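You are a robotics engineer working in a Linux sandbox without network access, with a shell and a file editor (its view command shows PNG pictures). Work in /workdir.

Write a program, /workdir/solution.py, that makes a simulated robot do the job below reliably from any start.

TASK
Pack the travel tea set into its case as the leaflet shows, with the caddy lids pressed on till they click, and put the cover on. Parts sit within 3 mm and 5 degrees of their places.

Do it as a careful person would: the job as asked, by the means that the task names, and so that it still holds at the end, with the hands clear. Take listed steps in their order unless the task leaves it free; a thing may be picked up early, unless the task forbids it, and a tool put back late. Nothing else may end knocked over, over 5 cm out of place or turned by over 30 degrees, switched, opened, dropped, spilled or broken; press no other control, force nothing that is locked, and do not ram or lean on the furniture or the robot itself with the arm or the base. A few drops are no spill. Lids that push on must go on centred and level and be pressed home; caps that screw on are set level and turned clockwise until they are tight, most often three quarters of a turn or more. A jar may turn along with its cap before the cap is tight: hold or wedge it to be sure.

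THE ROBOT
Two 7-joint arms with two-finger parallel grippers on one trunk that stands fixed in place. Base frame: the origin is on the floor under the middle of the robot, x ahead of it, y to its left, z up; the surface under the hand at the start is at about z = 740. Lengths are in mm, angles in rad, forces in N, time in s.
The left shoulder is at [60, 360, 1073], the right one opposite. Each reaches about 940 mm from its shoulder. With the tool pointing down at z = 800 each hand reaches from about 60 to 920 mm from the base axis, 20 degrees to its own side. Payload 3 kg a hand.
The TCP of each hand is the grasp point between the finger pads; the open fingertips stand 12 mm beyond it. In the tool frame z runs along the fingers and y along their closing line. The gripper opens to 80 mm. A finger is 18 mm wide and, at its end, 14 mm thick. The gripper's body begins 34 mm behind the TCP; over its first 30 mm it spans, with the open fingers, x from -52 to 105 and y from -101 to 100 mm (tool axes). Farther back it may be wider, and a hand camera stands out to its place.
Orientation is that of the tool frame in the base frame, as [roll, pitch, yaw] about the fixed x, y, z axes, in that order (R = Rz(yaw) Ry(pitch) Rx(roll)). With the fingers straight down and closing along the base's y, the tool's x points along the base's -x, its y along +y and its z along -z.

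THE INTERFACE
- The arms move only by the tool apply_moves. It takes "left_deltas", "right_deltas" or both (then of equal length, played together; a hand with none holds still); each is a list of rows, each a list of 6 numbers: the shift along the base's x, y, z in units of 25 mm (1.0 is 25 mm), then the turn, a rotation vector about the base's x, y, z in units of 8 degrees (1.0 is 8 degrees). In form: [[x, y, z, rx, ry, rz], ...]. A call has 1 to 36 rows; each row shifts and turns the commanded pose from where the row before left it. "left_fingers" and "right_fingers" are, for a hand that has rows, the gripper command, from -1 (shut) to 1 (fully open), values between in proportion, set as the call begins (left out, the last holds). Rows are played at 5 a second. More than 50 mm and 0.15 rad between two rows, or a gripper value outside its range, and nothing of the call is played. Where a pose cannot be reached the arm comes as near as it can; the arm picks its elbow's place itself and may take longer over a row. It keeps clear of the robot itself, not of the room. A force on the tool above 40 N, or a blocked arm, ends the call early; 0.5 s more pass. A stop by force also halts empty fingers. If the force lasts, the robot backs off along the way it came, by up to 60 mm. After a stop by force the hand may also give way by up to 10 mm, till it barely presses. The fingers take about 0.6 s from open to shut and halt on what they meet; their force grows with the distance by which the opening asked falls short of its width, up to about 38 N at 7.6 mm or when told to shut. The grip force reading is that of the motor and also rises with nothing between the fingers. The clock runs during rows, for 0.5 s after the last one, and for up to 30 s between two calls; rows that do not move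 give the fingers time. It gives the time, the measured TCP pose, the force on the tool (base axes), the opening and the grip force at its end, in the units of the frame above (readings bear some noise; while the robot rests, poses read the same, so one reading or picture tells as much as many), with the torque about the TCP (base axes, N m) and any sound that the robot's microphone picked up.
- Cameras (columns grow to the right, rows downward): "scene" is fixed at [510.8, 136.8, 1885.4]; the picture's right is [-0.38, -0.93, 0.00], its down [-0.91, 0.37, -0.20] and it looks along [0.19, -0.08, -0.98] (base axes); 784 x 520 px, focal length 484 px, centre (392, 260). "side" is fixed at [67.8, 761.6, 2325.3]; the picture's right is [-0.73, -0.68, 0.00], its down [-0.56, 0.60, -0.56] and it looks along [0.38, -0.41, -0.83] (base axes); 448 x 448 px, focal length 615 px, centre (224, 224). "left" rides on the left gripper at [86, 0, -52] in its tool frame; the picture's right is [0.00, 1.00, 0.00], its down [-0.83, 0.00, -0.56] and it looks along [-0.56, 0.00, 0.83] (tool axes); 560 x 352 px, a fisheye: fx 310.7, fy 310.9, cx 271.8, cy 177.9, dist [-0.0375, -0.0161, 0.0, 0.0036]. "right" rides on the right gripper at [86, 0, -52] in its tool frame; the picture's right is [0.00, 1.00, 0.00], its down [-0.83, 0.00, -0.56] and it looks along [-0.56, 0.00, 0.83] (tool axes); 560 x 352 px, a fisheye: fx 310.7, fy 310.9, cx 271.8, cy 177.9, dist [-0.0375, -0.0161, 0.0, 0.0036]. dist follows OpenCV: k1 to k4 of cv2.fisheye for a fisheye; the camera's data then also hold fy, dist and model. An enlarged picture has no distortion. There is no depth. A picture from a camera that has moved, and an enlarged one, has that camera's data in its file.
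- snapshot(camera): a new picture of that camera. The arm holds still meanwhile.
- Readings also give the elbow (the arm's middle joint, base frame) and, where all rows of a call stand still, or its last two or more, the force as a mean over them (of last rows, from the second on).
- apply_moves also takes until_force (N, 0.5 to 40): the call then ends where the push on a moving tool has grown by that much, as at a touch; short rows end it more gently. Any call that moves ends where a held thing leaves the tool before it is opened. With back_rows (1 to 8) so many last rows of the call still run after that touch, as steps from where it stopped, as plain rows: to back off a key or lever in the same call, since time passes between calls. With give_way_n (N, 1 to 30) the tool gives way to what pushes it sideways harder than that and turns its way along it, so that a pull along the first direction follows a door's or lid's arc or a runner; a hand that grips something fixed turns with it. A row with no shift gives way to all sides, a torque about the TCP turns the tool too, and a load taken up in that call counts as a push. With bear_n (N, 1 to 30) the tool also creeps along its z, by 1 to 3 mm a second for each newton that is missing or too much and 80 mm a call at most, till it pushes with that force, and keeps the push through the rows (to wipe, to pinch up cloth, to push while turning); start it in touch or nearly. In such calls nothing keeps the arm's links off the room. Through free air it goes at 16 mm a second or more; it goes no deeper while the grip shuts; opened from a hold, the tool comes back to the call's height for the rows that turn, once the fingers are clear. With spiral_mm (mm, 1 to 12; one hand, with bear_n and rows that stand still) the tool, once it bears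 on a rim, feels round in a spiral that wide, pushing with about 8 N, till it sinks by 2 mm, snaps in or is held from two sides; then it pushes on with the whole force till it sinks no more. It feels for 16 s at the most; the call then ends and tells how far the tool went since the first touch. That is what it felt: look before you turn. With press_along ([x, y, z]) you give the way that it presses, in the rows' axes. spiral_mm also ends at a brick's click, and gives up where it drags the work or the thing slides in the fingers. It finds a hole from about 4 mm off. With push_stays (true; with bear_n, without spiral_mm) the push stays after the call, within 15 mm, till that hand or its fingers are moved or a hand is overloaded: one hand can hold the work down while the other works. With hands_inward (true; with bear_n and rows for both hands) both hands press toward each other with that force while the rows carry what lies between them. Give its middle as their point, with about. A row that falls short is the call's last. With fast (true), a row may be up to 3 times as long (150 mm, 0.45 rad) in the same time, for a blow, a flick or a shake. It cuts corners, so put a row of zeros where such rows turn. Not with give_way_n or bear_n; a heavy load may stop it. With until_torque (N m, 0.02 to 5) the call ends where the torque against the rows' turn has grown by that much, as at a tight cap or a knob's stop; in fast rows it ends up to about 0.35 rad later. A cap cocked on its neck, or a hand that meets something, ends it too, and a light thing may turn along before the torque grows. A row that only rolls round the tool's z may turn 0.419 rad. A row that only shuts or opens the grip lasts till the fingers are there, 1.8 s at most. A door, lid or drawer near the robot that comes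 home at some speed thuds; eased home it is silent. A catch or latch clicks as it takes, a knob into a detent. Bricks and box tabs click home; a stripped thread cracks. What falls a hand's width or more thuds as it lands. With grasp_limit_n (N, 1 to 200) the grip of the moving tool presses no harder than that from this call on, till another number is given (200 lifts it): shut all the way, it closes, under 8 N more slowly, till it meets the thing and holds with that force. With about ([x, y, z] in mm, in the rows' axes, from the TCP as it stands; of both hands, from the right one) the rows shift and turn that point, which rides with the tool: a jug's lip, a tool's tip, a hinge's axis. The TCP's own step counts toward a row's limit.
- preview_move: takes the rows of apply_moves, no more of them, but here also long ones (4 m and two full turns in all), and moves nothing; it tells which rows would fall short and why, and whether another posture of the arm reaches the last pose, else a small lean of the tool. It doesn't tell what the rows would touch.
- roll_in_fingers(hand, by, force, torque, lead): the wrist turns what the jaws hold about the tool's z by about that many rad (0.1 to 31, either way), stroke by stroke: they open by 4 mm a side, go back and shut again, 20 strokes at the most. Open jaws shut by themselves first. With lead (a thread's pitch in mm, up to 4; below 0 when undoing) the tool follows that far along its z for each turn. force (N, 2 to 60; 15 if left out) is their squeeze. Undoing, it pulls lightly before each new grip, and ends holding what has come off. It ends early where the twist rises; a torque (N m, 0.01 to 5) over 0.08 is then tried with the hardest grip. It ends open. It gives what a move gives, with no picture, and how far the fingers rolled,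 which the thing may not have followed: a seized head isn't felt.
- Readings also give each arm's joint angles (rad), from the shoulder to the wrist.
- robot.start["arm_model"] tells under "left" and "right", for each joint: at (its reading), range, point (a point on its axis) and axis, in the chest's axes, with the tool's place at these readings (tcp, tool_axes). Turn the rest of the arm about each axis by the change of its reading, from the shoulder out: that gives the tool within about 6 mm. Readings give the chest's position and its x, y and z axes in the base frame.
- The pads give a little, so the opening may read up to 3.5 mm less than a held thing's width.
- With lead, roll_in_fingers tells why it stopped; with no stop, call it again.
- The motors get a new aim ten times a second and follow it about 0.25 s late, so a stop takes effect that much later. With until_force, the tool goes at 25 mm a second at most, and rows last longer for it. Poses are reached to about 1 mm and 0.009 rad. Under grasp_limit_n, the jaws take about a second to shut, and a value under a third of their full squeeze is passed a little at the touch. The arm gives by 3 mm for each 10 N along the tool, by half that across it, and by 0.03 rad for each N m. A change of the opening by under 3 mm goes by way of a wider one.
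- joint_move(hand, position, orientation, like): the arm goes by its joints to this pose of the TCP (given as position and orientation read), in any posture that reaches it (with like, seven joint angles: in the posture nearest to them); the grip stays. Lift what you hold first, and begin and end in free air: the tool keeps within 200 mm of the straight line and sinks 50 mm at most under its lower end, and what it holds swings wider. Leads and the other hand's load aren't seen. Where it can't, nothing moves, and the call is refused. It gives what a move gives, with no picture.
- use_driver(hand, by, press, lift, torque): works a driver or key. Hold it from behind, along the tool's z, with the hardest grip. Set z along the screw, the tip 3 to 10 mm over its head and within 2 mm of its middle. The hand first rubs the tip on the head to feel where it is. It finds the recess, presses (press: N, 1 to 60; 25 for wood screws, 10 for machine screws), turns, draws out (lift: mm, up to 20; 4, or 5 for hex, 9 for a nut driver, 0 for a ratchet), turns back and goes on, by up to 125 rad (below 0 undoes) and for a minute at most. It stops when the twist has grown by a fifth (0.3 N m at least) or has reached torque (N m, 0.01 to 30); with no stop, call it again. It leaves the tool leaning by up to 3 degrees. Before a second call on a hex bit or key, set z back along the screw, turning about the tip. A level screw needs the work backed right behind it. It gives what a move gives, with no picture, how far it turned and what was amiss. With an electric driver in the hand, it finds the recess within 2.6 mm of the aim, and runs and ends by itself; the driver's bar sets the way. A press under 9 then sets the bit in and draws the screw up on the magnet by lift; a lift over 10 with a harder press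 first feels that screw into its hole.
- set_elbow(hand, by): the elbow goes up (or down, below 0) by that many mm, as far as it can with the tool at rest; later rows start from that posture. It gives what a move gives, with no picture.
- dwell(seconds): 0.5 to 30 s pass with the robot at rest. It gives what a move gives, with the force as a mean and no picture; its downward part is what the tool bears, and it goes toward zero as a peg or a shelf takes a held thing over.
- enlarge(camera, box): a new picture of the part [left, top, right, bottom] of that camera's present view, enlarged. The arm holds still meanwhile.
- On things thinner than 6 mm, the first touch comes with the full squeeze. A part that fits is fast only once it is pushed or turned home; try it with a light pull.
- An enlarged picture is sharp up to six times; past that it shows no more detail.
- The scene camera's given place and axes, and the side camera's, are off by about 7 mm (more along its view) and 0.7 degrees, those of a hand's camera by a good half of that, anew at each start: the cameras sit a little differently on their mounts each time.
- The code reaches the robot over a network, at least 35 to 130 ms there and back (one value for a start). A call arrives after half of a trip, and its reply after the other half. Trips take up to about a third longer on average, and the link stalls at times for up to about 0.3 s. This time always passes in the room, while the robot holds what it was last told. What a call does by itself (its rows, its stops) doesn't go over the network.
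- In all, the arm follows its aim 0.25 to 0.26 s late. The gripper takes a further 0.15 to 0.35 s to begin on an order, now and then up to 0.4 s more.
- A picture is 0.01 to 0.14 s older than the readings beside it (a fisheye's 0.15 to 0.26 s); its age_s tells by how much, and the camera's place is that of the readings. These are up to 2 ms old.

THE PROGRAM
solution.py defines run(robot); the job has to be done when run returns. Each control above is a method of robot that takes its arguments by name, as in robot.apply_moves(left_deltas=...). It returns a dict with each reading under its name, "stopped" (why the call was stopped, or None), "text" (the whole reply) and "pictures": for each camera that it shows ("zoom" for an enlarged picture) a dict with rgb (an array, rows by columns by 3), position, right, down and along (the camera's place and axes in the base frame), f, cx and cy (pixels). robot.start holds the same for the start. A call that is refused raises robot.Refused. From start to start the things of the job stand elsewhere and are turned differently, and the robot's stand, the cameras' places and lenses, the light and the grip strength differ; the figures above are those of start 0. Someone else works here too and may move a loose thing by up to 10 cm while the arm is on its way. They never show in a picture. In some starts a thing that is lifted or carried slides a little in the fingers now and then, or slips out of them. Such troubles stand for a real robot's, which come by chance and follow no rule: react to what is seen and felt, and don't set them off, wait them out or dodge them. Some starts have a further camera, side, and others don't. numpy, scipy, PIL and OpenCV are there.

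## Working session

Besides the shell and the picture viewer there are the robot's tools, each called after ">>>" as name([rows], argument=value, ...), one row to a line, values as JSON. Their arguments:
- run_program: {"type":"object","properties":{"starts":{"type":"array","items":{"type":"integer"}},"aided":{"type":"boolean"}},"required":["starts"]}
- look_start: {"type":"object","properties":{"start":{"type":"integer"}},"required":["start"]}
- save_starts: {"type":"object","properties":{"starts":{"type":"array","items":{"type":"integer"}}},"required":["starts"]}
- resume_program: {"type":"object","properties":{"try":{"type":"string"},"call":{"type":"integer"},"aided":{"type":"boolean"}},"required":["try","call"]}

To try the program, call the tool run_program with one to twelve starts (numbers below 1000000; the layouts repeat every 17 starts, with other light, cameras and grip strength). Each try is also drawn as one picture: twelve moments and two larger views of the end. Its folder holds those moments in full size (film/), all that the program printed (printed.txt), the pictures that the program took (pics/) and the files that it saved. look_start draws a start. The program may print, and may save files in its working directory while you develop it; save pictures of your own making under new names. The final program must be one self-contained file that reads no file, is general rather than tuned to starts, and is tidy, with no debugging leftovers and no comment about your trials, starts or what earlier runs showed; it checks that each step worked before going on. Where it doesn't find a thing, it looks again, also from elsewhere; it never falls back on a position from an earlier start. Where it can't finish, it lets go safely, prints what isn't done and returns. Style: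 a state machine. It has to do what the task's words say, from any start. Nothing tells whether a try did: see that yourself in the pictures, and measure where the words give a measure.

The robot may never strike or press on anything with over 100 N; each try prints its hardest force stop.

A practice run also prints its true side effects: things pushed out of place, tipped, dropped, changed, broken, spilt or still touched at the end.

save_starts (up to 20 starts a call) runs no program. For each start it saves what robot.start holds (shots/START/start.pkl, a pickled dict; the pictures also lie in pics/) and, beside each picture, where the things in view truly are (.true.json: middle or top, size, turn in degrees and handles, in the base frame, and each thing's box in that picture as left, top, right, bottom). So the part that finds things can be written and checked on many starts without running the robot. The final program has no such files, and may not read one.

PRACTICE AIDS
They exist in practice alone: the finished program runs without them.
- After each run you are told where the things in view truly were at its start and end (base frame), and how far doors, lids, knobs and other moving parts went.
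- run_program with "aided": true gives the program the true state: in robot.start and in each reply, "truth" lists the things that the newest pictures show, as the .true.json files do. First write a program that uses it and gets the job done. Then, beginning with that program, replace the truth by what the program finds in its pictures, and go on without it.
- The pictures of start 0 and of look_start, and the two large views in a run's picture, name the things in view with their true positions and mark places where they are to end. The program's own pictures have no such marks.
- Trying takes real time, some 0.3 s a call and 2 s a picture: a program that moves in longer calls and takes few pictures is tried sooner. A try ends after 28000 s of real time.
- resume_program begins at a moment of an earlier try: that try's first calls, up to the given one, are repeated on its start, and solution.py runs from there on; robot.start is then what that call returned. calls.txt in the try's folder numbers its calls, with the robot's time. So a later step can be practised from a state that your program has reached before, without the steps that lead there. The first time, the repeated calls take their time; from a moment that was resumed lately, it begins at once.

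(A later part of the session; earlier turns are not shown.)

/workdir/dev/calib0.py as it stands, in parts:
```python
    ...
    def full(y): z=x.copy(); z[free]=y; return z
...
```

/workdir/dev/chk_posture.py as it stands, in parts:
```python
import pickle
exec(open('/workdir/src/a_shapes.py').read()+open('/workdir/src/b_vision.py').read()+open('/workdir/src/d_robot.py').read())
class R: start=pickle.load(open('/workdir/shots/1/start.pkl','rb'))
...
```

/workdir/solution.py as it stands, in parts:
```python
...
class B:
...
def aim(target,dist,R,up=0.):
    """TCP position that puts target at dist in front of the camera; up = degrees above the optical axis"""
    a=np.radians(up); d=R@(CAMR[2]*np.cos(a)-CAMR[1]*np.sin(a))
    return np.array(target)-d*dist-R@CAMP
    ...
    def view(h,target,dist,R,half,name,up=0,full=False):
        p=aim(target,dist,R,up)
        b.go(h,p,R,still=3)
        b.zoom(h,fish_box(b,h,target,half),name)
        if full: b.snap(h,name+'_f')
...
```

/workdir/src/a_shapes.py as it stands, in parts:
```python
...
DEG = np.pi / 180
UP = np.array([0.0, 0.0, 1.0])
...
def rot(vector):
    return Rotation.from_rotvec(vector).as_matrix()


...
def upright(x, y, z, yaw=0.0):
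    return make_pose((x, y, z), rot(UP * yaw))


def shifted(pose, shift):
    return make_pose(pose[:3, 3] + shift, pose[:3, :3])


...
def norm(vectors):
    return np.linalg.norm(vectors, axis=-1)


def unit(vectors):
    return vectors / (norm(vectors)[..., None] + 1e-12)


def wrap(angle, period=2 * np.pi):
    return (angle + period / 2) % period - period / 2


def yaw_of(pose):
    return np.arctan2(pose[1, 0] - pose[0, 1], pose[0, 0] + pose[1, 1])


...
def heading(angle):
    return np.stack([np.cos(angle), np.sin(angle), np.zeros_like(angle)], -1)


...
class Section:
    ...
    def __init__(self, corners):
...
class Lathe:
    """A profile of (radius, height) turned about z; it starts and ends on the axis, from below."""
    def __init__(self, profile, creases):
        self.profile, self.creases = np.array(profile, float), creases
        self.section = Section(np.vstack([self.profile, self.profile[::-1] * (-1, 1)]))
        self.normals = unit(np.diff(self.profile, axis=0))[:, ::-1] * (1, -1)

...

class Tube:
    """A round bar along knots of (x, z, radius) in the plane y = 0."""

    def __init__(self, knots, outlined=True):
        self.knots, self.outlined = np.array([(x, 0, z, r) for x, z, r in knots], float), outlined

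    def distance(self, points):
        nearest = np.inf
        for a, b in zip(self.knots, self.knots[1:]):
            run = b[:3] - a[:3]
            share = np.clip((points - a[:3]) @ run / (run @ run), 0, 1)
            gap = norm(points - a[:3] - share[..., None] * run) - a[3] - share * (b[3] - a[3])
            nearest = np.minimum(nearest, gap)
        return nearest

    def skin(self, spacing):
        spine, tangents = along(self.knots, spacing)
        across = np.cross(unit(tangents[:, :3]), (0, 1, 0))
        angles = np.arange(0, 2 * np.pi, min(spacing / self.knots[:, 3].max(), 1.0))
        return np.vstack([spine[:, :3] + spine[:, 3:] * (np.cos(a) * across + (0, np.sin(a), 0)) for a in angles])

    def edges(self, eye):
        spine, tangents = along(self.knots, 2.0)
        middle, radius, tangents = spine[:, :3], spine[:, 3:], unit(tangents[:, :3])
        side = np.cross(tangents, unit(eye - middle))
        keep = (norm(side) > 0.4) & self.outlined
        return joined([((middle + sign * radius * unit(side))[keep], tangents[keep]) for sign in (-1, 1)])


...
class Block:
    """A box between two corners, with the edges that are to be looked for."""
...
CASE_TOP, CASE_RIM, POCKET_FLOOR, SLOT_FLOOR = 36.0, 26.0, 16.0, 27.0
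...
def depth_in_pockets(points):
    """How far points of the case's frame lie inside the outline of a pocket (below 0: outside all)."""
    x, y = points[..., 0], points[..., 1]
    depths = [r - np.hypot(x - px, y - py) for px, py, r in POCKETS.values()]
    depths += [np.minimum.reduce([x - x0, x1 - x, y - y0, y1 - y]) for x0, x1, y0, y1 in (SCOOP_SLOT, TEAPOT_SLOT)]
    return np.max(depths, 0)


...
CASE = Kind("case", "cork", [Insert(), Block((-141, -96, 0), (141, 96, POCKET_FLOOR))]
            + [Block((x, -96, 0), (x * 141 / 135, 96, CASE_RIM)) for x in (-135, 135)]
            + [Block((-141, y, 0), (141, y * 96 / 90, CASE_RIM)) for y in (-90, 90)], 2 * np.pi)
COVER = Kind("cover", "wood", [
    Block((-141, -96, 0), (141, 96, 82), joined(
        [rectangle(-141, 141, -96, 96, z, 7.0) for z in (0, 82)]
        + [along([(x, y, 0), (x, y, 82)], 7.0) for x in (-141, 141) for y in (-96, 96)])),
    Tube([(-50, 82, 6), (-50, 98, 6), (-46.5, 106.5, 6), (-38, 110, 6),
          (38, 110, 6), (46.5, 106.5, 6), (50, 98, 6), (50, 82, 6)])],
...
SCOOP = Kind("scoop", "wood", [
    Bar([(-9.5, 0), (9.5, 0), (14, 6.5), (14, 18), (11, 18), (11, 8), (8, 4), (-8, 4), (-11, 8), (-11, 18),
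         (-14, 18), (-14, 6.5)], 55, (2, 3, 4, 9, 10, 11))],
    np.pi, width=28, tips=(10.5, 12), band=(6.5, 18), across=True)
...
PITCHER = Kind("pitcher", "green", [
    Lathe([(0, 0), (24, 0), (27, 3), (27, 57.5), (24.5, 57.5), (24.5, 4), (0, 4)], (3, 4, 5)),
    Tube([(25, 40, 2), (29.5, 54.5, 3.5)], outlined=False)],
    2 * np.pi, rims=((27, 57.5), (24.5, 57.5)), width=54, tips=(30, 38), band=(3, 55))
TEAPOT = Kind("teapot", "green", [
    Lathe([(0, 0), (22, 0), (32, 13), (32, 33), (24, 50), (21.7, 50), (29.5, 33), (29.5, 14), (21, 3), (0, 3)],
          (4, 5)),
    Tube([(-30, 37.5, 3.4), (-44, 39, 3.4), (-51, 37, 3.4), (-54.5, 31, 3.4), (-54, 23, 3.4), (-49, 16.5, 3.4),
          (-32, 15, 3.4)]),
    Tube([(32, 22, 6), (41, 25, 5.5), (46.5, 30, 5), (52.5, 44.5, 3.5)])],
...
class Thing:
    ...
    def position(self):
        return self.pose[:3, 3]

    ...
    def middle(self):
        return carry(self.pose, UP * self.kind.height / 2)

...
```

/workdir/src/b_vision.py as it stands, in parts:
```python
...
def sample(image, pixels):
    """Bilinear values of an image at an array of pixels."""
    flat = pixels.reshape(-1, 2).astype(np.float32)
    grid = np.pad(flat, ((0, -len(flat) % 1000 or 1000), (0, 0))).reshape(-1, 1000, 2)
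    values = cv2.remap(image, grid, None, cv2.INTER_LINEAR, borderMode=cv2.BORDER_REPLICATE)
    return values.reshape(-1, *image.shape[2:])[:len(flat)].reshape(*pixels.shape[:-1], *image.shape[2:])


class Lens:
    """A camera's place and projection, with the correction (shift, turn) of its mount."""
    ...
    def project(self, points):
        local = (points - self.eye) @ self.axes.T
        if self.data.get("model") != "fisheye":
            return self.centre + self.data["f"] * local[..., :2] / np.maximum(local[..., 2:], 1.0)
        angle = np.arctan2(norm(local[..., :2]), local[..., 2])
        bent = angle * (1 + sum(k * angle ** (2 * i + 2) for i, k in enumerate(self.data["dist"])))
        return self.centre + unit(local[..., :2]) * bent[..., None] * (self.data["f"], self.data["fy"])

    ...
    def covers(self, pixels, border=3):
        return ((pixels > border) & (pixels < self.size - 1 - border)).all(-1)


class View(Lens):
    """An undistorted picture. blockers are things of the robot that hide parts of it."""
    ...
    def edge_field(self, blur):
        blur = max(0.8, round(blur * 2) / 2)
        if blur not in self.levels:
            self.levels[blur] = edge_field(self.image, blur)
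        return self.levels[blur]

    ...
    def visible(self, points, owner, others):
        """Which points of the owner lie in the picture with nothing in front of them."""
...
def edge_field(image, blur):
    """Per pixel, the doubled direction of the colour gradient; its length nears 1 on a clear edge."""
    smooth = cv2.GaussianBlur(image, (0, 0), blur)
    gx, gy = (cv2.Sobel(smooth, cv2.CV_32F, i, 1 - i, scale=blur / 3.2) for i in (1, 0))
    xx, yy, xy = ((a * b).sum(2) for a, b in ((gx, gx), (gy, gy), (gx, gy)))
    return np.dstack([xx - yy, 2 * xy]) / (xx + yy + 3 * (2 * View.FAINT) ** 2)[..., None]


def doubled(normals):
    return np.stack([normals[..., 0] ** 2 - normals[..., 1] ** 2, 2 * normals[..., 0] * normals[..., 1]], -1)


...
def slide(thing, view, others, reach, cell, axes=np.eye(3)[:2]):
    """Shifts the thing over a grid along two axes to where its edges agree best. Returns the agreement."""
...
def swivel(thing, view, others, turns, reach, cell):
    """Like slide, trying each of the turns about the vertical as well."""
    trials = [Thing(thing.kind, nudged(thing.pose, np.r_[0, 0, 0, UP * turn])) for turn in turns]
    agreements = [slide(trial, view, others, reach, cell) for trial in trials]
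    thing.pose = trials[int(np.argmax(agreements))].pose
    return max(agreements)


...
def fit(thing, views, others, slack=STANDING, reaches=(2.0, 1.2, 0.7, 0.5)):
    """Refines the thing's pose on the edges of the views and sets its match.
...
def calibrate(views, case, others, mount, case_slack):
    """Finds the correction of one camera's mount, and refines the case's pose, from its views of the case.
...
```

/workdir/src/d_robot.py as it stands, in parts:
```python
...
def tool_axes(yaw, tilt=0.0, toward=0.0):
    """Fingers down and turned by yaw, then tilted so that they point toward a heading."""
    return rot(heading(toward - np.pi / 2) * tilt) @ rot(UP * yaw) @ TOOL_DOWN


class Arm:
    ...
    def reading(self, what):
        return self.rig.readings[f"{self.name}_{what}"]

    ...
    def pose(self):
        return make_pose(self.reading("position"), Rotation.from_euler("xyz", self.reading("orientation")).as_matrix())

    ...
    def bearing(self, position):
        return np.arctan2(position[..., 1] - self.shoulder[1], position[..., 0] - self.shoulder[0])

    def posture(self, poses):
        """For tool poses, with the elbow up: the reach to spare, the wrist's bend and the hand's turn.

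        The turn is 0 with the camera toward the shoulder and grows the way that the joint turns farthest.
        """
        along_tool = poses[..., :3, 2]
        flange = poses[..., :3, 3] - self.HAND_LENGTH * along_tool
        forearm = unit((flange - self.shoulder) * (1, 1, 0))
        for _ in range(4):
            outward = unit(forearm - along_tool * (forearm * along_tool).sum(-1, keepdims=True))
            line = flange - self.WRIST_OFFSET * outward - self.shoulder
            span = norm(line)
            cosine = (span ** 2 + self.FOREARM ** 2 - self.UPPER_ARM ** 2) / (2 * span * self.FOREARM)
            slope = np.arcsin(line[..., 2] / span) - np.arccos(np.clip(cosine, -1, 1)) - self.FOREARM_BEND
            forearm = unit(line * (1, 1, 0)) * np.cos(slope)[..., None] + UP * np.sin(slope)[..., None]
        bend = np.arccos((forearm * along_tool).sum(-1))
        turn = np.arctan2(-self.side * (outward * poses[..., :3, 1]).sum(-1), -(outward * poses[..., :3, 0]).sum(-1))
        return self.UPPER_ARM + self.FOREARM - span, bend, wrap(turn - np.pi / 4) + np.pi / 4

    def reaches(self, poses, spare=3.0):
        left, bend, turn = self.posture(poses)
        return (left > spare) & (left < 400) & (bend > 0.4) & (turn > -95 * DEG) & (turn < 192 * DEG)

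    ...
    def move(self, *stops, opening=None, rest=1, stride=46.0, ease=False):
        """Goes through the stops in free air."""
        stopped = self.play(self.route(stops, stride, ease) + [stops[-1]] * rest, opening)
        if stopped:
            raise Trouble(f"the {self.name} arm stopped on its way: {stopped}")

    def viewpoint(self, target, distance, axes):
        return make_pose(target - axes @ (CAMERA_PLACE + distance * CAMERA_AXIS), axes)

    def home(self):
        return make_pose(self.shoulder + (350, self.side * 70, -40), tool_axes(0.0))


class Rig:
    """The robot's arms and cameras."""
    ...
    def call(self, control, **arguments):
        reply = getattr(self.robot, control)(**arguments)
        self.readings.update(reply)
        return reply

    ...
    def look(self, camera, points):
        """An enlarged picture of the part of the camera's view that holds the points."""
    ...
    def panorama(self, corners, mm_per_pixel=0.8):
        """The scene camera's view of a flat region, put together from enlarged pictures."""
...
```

View /workdir/tmp/a.png

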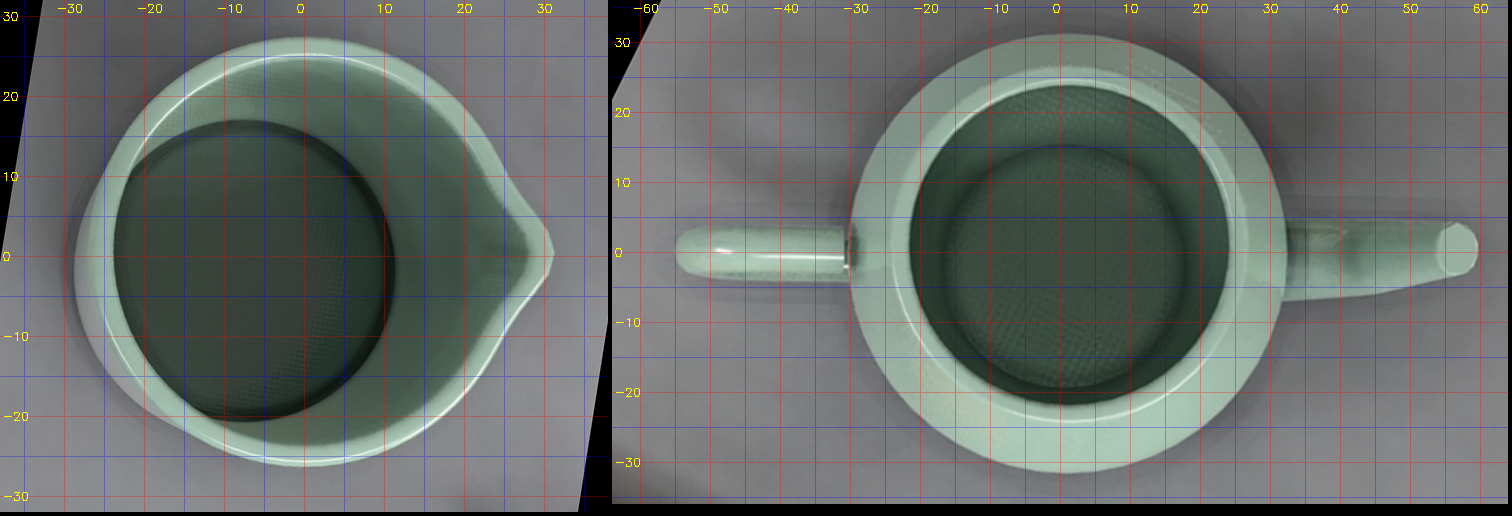

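```bash
cd /workdir; python3 - <<'E'
import re
s=open('src/d_robot.py').read()
s=s.replace("""        The turn is 0 with the camera toward the shoulder and grows the way that the joint turns farthest.
""","""        The turn is that of the last joint: 0 with the camera toward the shoulder.
""")
s=s.replace("wrap(turn - np.pi / 4) + np.pi / 4","wrap(turn + np.pi / 4) - np.pi / 4").replace("(turn > -95 * DEG) & (turn < 192 * DEG)","(turn > -192 * DEG) & (turn < 95 * DEG)")
open('src/d_robot.py','w').write(s)
s=open('src/a_shapes.py').read()
s=s.replace('''class Tube:
''','''class LippedLathe(Lathe):
    """A lathe whose rim is drawn out to a pouring lip toward +x."""

    def _drawn_out(self, points, sign=1):
        angle = np.arctan2(points[..., 1], points[..., 0])
        share = np.clip(1 + (points[..., 2] - self.profile[:, 1].max()) / 18, 0, 1)
        return points + sign * (4.3 * share * np.exp(-(angle / 0.19) ** 2))[..., None] * heading(angle)

    def distance(self, points):
        return super().distance(self._drawn_out(points, -1))

    def skin(self, spacing):
        return self._drawn_out(super().skin(spacing))

    def edges(self, eye):
        points, tangents = super().edges(eye)
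        return self._drawn_out(points), unit(self._drawn_out(points + 0.1 * tangents) - self._drawn_out(points))


class Tube:
''')
s=s.replace('''    def __init__(self, knots, outlined=True):
        self.knots, self.outlined = np.array([(x, 0, z, r) for x, z, r in knots], float), outlined
''','''    def __init__(self, knots):
        self.knots = np.array([(x, 0, z, r) for x, z, r in knots], float)
''').replace("keep = (norm(side) > 0.4) & self.outlined","keep = norm(side) > 0.4")
s=s.replace('''    Lathe([(0, 0), (24, 0), (27, 3), (27, 57.5), (24.5, 57.5), (24.5, 4), (0, 4)], (3, 4, 5)),
    Tube([(25, 40, 2), (29.5, 54.5, 3.5)], outlined=False)],''','''    LippedLathe([(0, 0), (24, 0), (27, 3), (27, 57.5), (24.5, 57.5), (24.5, 4), (0, 4)], (3, 4, 5))],''')
open('src/a_shapes.py','w').write(s)
E
cat > dev/col.py <<'E'
import pickle,json
exec(open('/workdir/src/a_shapes.py').read()+open('/workdir/src/b_vision.py').read())
np.set_printoptions(precision=2,suppress=True,linewidth=170)
for s in range(17):
    S=pickle.load(open(f'/workdir/shots/{s}/start.pkl','rb')); p=S['pictures']['scene']; im=cv2.GaussianBlur(p['rgb'].astype(np.float32),(0,0),.7)
    L=Lens(p,np.zeros(6)); g=np.stack(np.meshgrid(np.arange(600,1050,10),np.arange(-600,500,10),[740]),-1).reshape(-1,3)
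    c=sample(im,L.project(g)); f=np.log((c[:,:2]+4)/(c[:,1:]+4)); w=np.median(f,0); out=[np.median(c,0).round(),w]
    for t in json.load(open(f'/workdir/shots/{s}/pics/000_scene.true.json'))['things']:
        if t['name'] in('tea case','case cover','small teapot','red tea caddy','blue tea caddy','tea scoop'):
            x0,y0,x1,y1=t['box']; c=im[y0:y1,x0:x1].reshape(-1,3); f=np.log((c[:,:2]+4)/(c[:,1:]+4))-w; m=norm(f)>.15
            if t['name']=='tea case': m&=c.sum(1)>np.median(c.sum(1))
            if 'caddy' in t['name']: m&=norm(f)>np.percentile(norm(f),90)
            if m.any(): out+= [t['name'].split()[0][:3]+t['name'][-2:],np.median(f[m],0)]
    print(s,*out)
E
python3 dev/col.py
```

```text
0 [112. 106.  96.] [0.   0.06] tease [0.23 0.39] smaot [-0.17  0.11] reddy [0.44 0.05] bludy [-0.08 -0.23] teaop [0.28 0.26] caser [0.31 0.33]
1 [120. 112. 106.] [ 0.06 -0.  ] tease [0.22 0.37] smaot [-0.16  0.13] reddy [0.51 0.06] bludy [-0.08 -0.23] teaop [0.27 0.24] caser [0.31 0.31]
2 [116. 119. 116.] [-0.04 -0.03] tease [0.22 0.36] smaot [-0.16  0.12] reddy [0.49 0.1 ] bludy [-0.07 -0.2 ] teaop [0.24 0.2 ] caser [0.3 0.3]
3 [98. 97. 85.] [0.01 0.07] tease [0.23 0.39] smaot [-0.18  0.1 ] reddy [0.38 0.03] bludy [-0.07 -0.17] teaop [0.27 0.24] caser [0.31 0.33]
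4 [121. 117. 113.] [-0.01 -0.02] tease [0.22 0.4 ] smaot [-0.17  0.11] reddy [0.45 0.05] bludy [-0.1  -0.26] teaop [0.29 0.29] caser [0.32 0.33]
5 [130. 130. 116.] [-0.02  0.05] tease [0.21 0.37] smaot [-0.19  0.13] reddy [0.53 0.09] bludy [-0.1  -0.23] teaop [0.25 0.22] caser [0.3 0.3]
6 [140. 141. 131.] [-0.03  0.02] tease [0.22 0.38] smaot [-0.19  0.11] reddy [0.55 0.06] bludy [-0.11 -0.22] teaop [0.28 0.26] caser [0.31 0.31]
7 [120. 117. 116.] [-0.03 -0.05] tease [0.22 0.38] smaot [-0.18  0.11] reddy [0.27 0.  ] bludy [-0.06 -0.2 ] teaop [0.25 0.23] caser [0.31 0.32]
8 [118. 114. 102.] [-0.    0.05] tease [0.21 0.38] smaot [-0.17  0.1 ] reddy [0.5  0.04] bludy [-0.09 -0.2 ] teaop [0.28 0.27] caser [0.31 0.32]
9 [138. 135. 124.] [-0.01  0.03] tease [0.21 0.38] smaot [-0.17  0.11] reddy [0.67 0.11] bludy [-0.13 -0.29] teaop [0.27 0.25] caser [0.32 0.33]
10 [126. 125. 114.] [0.01 0.04] tease [0.22 0.39] smaot [-0.17  0.1 ] reddy [0.55 0.08] bludy [-0.07 -0.2 ] teaop [0.28 0.27] caser [0.31 0.33]
11 [132. 128. 122.] [ 0.01 -0.  ] tease [0.21 0.39] smaot [-0.17  0.1 ] reddy [0.45 0.03] bludy [-0.08 -0.18] teaop [0.28 0.25] caser [0.31 0.32]
12 [117. 109. 100.] [0.03 0.03] tease [0.23 0.38] smaot [-0.17  0.12] reddy [0.75 0.15] bludy [-0.14 -0.31] teaop [0.3 0.3] caser [0.32 0.33]
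13 [136. 134. 127.] [-0.02  0.01] tease [0.21 0.37] smaot [-0.17  0.12] reddy [0.64 0.09] bludy [-0.14 -0.29] teaop [0.29 0.28] caser [0.31 0.32]
14 [133. 131. 122.] [-0.  0.] tease [0.21 0.38] smaot [-0.17  0.11] reddy [0.57 0.09] bludy [-0.1  -0.25] teaop [0.29 0.28] caser [0.32 0.33]
15 [105. 105. 106.] [-0.06 -0.07] tease [0.24 0.39] smaot [-0.18  0.11] reddy [0.35 0.03] bludy [-0.07 -0.16] teaop [0.28 0.25] caser [0.32 0.32]
16 [119. 111. 100.] [0.03 0.05] tease [0.22 0.37] smaot [-0.16  0.11] reddy [0.28 0.05] bludy [-0.06 -0.14] teaop [0.23 0.19] caser [0.3 0.3]
```

```bash
cd /workdir; cat > src/c_search.py <<'E'


# ---------------------------------------------------------------- searching the table

WORKSPACE = np.array([(560.0, -660.0), (1100.0, 560.0)])
HUES = {"green": (110, 185), "gold": (66, 105), "cork": (53, 72), "wood": (25, 56), "red": (-20, 28),
        "blue": (-155, -80)}     # direction, in degrees, of (log red/green, log green/blue) seen from grey


def tint(colours):
    return np.log((colours[..., :2] + 4) / (colours[..., 1:] + 4))


def has_colour(tints, colour):
    strength = norm(tints)
    if colour == "steel":
        return strength < 0.12
    low, high = HUES[colour]
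    hue = np.arctan2(tints[..., 1], tints[..., 0]) / DEG
    return ((hue - low) % 360 < high - low) & (strength > (0.08 if colour == "green" else 0.2))


def workspace_grid(z, cell):
    x, y = (np.arange(low, high, cell) for low, high in WORKSPACE.T)
    return np.stack([*np.meshgrid(x, y, indexing="ij"), np.full((len(x), len(y)), z)], -1)


def peaks(score, floor, apart, most):
    """The highest local maxima of an image, as (row, column)."""
    tops = (score >= cv2.dilate(score, np.ones((apart, apart), np.uint8))) & (score > floor)
    return np.argwhere(tops)[np.argsort(-score[tops])[:most]]


class Search:
    """Finds things on the table in one view."""

    def __init__(self, view, table):
        self.view, self.table = view, table
        colours, inside = self.flat(table, 8.0)
        tints = tint(colours[inside])
        rough = np.median(tints[norm(tints) < 0.25], 0) if (norm(tints) < 0.25).any() else np.zeros(2)
        self.grey = rough

    def flat(self, z, cell):
        """The view laid out on the level plane at z (rows along x), and where it shows that plane."""
        pixels = self.view.project(workspace_grid(z, cell))
        colours = sample(self.view.smooth, pixels)
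        return colours, self.view.covers(pixels) & (colours.sum(-1) > 3)

    def mask(self, colour, z, cell):
        colours, inside = self.flat(z, cell)
        return has_colour(tint(colours) - self.grey, colour) & inside

    def colour_share(self, thing, others):
        """The share of the thing's visible skin that has its colour."""
        points = thing.skin()
        points = points[::max(1, len(points) // 300)]
        points = points[self.view.visible(points, thing, others)]
        tints = tint(sample(self.view.smooth, self.view.project(points))) - self.grey
        return has_colour(tints, thing.kind.colour).mean() if len(points) > 5 else 0.0

    def ring_guesses(self, kind):
        """Places where the circles of a round thing show."""
        score = 0.0
        for radius, height in kind.rims:
            offsets = np.stack(np.mgrid[-32:33, -32:33][::-1], -1).astype(float)
            ring = np.exp(-(norm(offsets) - radius) ** 2)
            kernel = doubled(unit(offsets)) * (ring / ring.sum())[..., None]
            edges = edge_field(self.flat(self.table + height, 1.0)[0], 0.8)
            score = score + sum(cv2.filter2D(edges[..., k], -1, kernel[..., k]) for k in (0, 1)) / len(kind.rims)
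        return [upright(*(WORKSPACE[0] + peak), self.table) for peak in peaks(score, 0.12, 9, 24)]

    def shape_guesses(self, kind, cell, height):
        """Places and turns at which the top of an oblong thing fills a patch of its colour."""
        mask = self.mask(kind.colour, self.table + height, cell).astype(np.float32)
        half = int(kind.radius / cell) + 6
        offsets = np.stack([*np.mgrid[-half:half + 1, -half:half + 1] * cell, np.zeros((2 * half + 1,) * 2)], -1)
        low, high = kind.skin.min(0), kind.skin.max(0)
        best, best_yaw = np.zeros_like(mask), np.zeros_like(mask)
        for yaw in np.arange(0, kind.period, 5 * DEG):
            local = offsets @ rot(UP * yaw)
            outside = Block(low - UP, high).distance(local * (1, 1, 0) + UP * high[2] / 2)
            top = (outside < 0) & (depth_in_pockets(local) < 0 if kind is CASE else True)
            around = ~top & (outside < 5 * cell)
            score = cv2.filter2D(mask, -1, top / top.sum() - around / around.sum(), borderType=cv2.BORDER_CONSTANT)
            best_yaw[score > best], best = yaw, np.maximum(score, best)
        return [upright(*(WORKSPACE[0] + peak * cell), self.table, best_yaw[tuple(peak)])
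                for peak in peaks(best, 0.3, 15, 3)]

    def guesses(self, kind):
        if kind.rims:
            return self.ring_guesses(kind)
        return self.shape_guesses(kind, *{CASE: (3.0, CASE_TOP), COVER: (3.0, 82.0), SCOOP: (1.5, 12.0)}[kind])

    def settle(self, thing, others):
        """Fits a guess; its match is 0 where the colour is wrong."""
        least = {"red": 0.08, "blue": 0.08}.get(thing.kind.colour, 0.5)
        if self.colour_share(thing, others) < 0.8 * least:
            return 0.0
        if thing.kind in (TEAPOT, PITCHER):
            slide(thing, self.view, others, 3, 1.0)
            swivel(thing, self.view, others, np.arange(0, 360, 6) * DEG, 1, 1.0)
        elif thing.kind.period:
            swivel(thing, self.view, others, np.arange(-4, 4.1, 2) * DEG, 10, 2.0)
        else:
            slide(thing, self.view, others, 3, 1.0)
        fit(thing, [self.view], others)
        thing.match *= self.colour_share(thing, others) > least
        return thing.match

    def find(self, wanted, known):
        """The things, of the wanted kinds and beside the known ones, that the view shows."""
        candidates = [Thing(kind, pose) for kind in dict.fromkeys(wanted) for pose in self.guesses(kind)]
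        candidates = [thing for thing in candidates if not overlaps(thing, known) and self.settle(thing, known) > 0.4]
        wanted, found = list(wanted), []
        for thing in sorted(candidates, key=lambda t: -t.match):
            if thing.kind in wanted and not overlaps(thing, known + found):
                wanted.remove(thing.kind)
                found.append(thing)
        return found


def overlaps(thing, others):
    """Whether the thing would stand where one of the others does."""
    for other in others:
        if norm(thing.middle[:2] - other.middle[:2]) < thing.kind.radius + other.kind.radius:
            for a, b in ((thing, other), (other, thing)):
                hull = cv2.convexHull(a.skin()[:, :2].astype(np.float32))
                if cv2.pointPolygonTest(hull, tuple(b.middle[:2]), True) > -8:
                    return True
    return False
E
cat > dev/drv1.py <<'E'

import pickle, time
def run(robot):
    rig=Rig(robot); table=740.; np.set_printoptions(precision=2,suppress=True,linewidth=170)
    for a in rig.arms: a.move(shifted(a.aim,UP*max(0,1030-a.aim[2,3])),a.home(),rest=0)
    t=time.process_time()
    v=View(rig.call('snapshot',camera='scene')['pictures']['scene'],rig.mounts['scene'])
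    g=Search(v,table).guesses(CASE); case=Thing(CASE,g[0]); print('coarse',case.position,yaw_of(case.pose)/DEG,time.process_time()-t)
    keep={}
    for a in rig.arms:
        views=[]; b=a.bearing(case.position)
        for turn,tilt in((-60,0),(20,10),(90,22),(165,28)):
            P=a.viewpoint(case.middle+UP*18,290,tool_axes(b-a.side*turn*DEG,tilt*DEG,b))
            print(a.name,P[:3,3],np.array(a.posture(P)))
            if not a.reaches(P): continue
            a.move(P,rest=2); print('   err',a.pose[:3,3]-P[:3,3],a.reading('joint angles'))
            views.append(rig.look(a.name,case.middle+(case.skin()-case.middle)*1.15))
        a.move(a.home(),rest=0)
        t=time.process_time()
        rig.mounts[a.name],left=calibrate(views,case,[],rig.mounts[a.name],[30,30,5,1e-6,1e-6,.1])
        print(a.name,len(views),rig.mounts[a.name][:3],rig.mounts[a.name][3:]/DEG,left,case.position,yaw_of(case.pose)/DEG,time.process_time()-t)
    table=case.position[2]
    corners=np.array([(x,y,table) for x,y in((560,-660),(1100,-660),(1100,560),(560,560))])
    v=rig.panorama(corners)
    rig.mounts['scene'],left=calibrate([v],case,[],rig.mounts['scene'],np.full(6,1e-6)); print('scene',rig.mounts['scene'][:3],rig.mounts['scene'][3:]/DEG,left)
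    pickle.dump(dict(data=v.data,mounts=rig.mounts,case=case.pose),open('pano.pkl','wb'))
E
cat src/a_shapes.py src/b_vision.py src/c_search.py src/d_robot.py dev/drv1.py > solution.py; cat > dev/t1.py <<'E'
import pickle,json,time
exec(open('/workdir/solution.py').read())
for s in range(17):
    S=pickle.load(open(f'/workdir/shots/{s}/start.pkl','rb')); t=time.time()
    g=Search(View(S['pictures']['scene'],np.zeros(6)),740.).guesses(CASE)
    print(s,[(p[:2,3],round(yaw_of(p)/DEG)) for p in g],[(t['centre'],t['yaw']) for t in json.load(open(f'/workdir/shots/{s}/pics/000_scene.true.json'))['things'] if t['name']=='tea case'],round(time.time()-t,1))
E
python3 dev/t1.py
```

```text
0 [(array([788., -51.]), -90), (array([785.,   6.]), 90), (array([ 785., -114.]), -90)] [([787.0, -55.0, 758.0], -91.0)] 1.5
1 [(array([746., -66.]), -90), (array([740.,  -9.]), 90), (array([ 746., -132.]), -90)] [([741.0, -70.0, 758.0], -90.0)] 1.4
2 [(array([764., -45.]), -90), (array([764.,  12.]), 90), (array([ 764., -177.]), 90)] [([770.0, -52.0, 758.0], -88.0)] 1.5
3 [(array([770., -84.]), -95), (array([773., -27.]), 85), (array([ 764., -144.]), -95)] [([768.0, -65.0, 758.0], -96.0)] 1.4
4 [(array([785., -54.]), -85), (array([779.,   3.]), 95), (array([ 791., -117.]), -85)] [([785.0, -56.0, 758.0], -86.0)] 1.5
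5 [(array([776., -63.]), -80), (array([764.,  -9.]), 100), (array([ 788., -129.]), -80)] [([771.0, -59.0, 758.0], -82.0)] 1.7
6 [(array([767., -66.]), -95), (array([770.,  -9.]), 85), (array([ 764., -129.]), -95)] [([752.0, -69.0, 758.0], -95.0)] 1.4
7 [(array([773., -57.]), -100), (array([776.,   0.]), 85), (array([ 752., -186.]), 80)] [([774.0, -58.0, 758.0], -98.0)] 1.3
8 [(array([722., -42.]), -85), (array([713.,  18.]), 95), (array([ 728., -105.]), -85)] [([715.0, -61.0, 758.0], -86.0)] 1.8
9 [(array([767., -54.]), -85), (array([761.,   3.]), 95), (array([ 773., -120.]), -85)] [([751.0, -62.0, 758.0], -84.0)] 2.0
10 [(array([815., -63.]), -90), (array([815.,  -9.]), 90), (array([ 815., -129.]), -90)] [([783.0, -74.0, 758.0], -91.0)] 1.6
11 [(array([770., -66.]), -90), (array([767., -12.]), 90), (array([ 770., -132.]), -90)] [([763.0, -64.0, 758.0], -91.0)] 1.3
12 [(array([761., -51.]), -95), (array([761.,   6.]), 85), (array([ 755., -117.]), -95)] [([759.0, -60.0, 758.0], -94.0)] 1.4
13 [(array([740., -57.]), -80), (array([728.,   0.]), 100), (array([ 749., -117.]), -80)] [([723.0, -63.0, 758.0], -82.0)] 1.4
14 [(array([719., -63.]), -85), (array([710.,  -6.]), 95), (array([ 722., -126.]), -85)] [([727.0, -53.0, 758.0], -87.0)] 1.4
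15 [(array([788., -63.]), -95), (array([785.,  -6.]), 90), (array([ 776., -195.]), 85)] [([787.0, -63.0, 758.0], -93.0)] 1.4
16 [(array([782., -48.]), -95), (array([782.,   6.]), 85), (array([ 770., -180.]), 85)] [([784.0, -54.0, 758.0], -94.0)] 1.4
```

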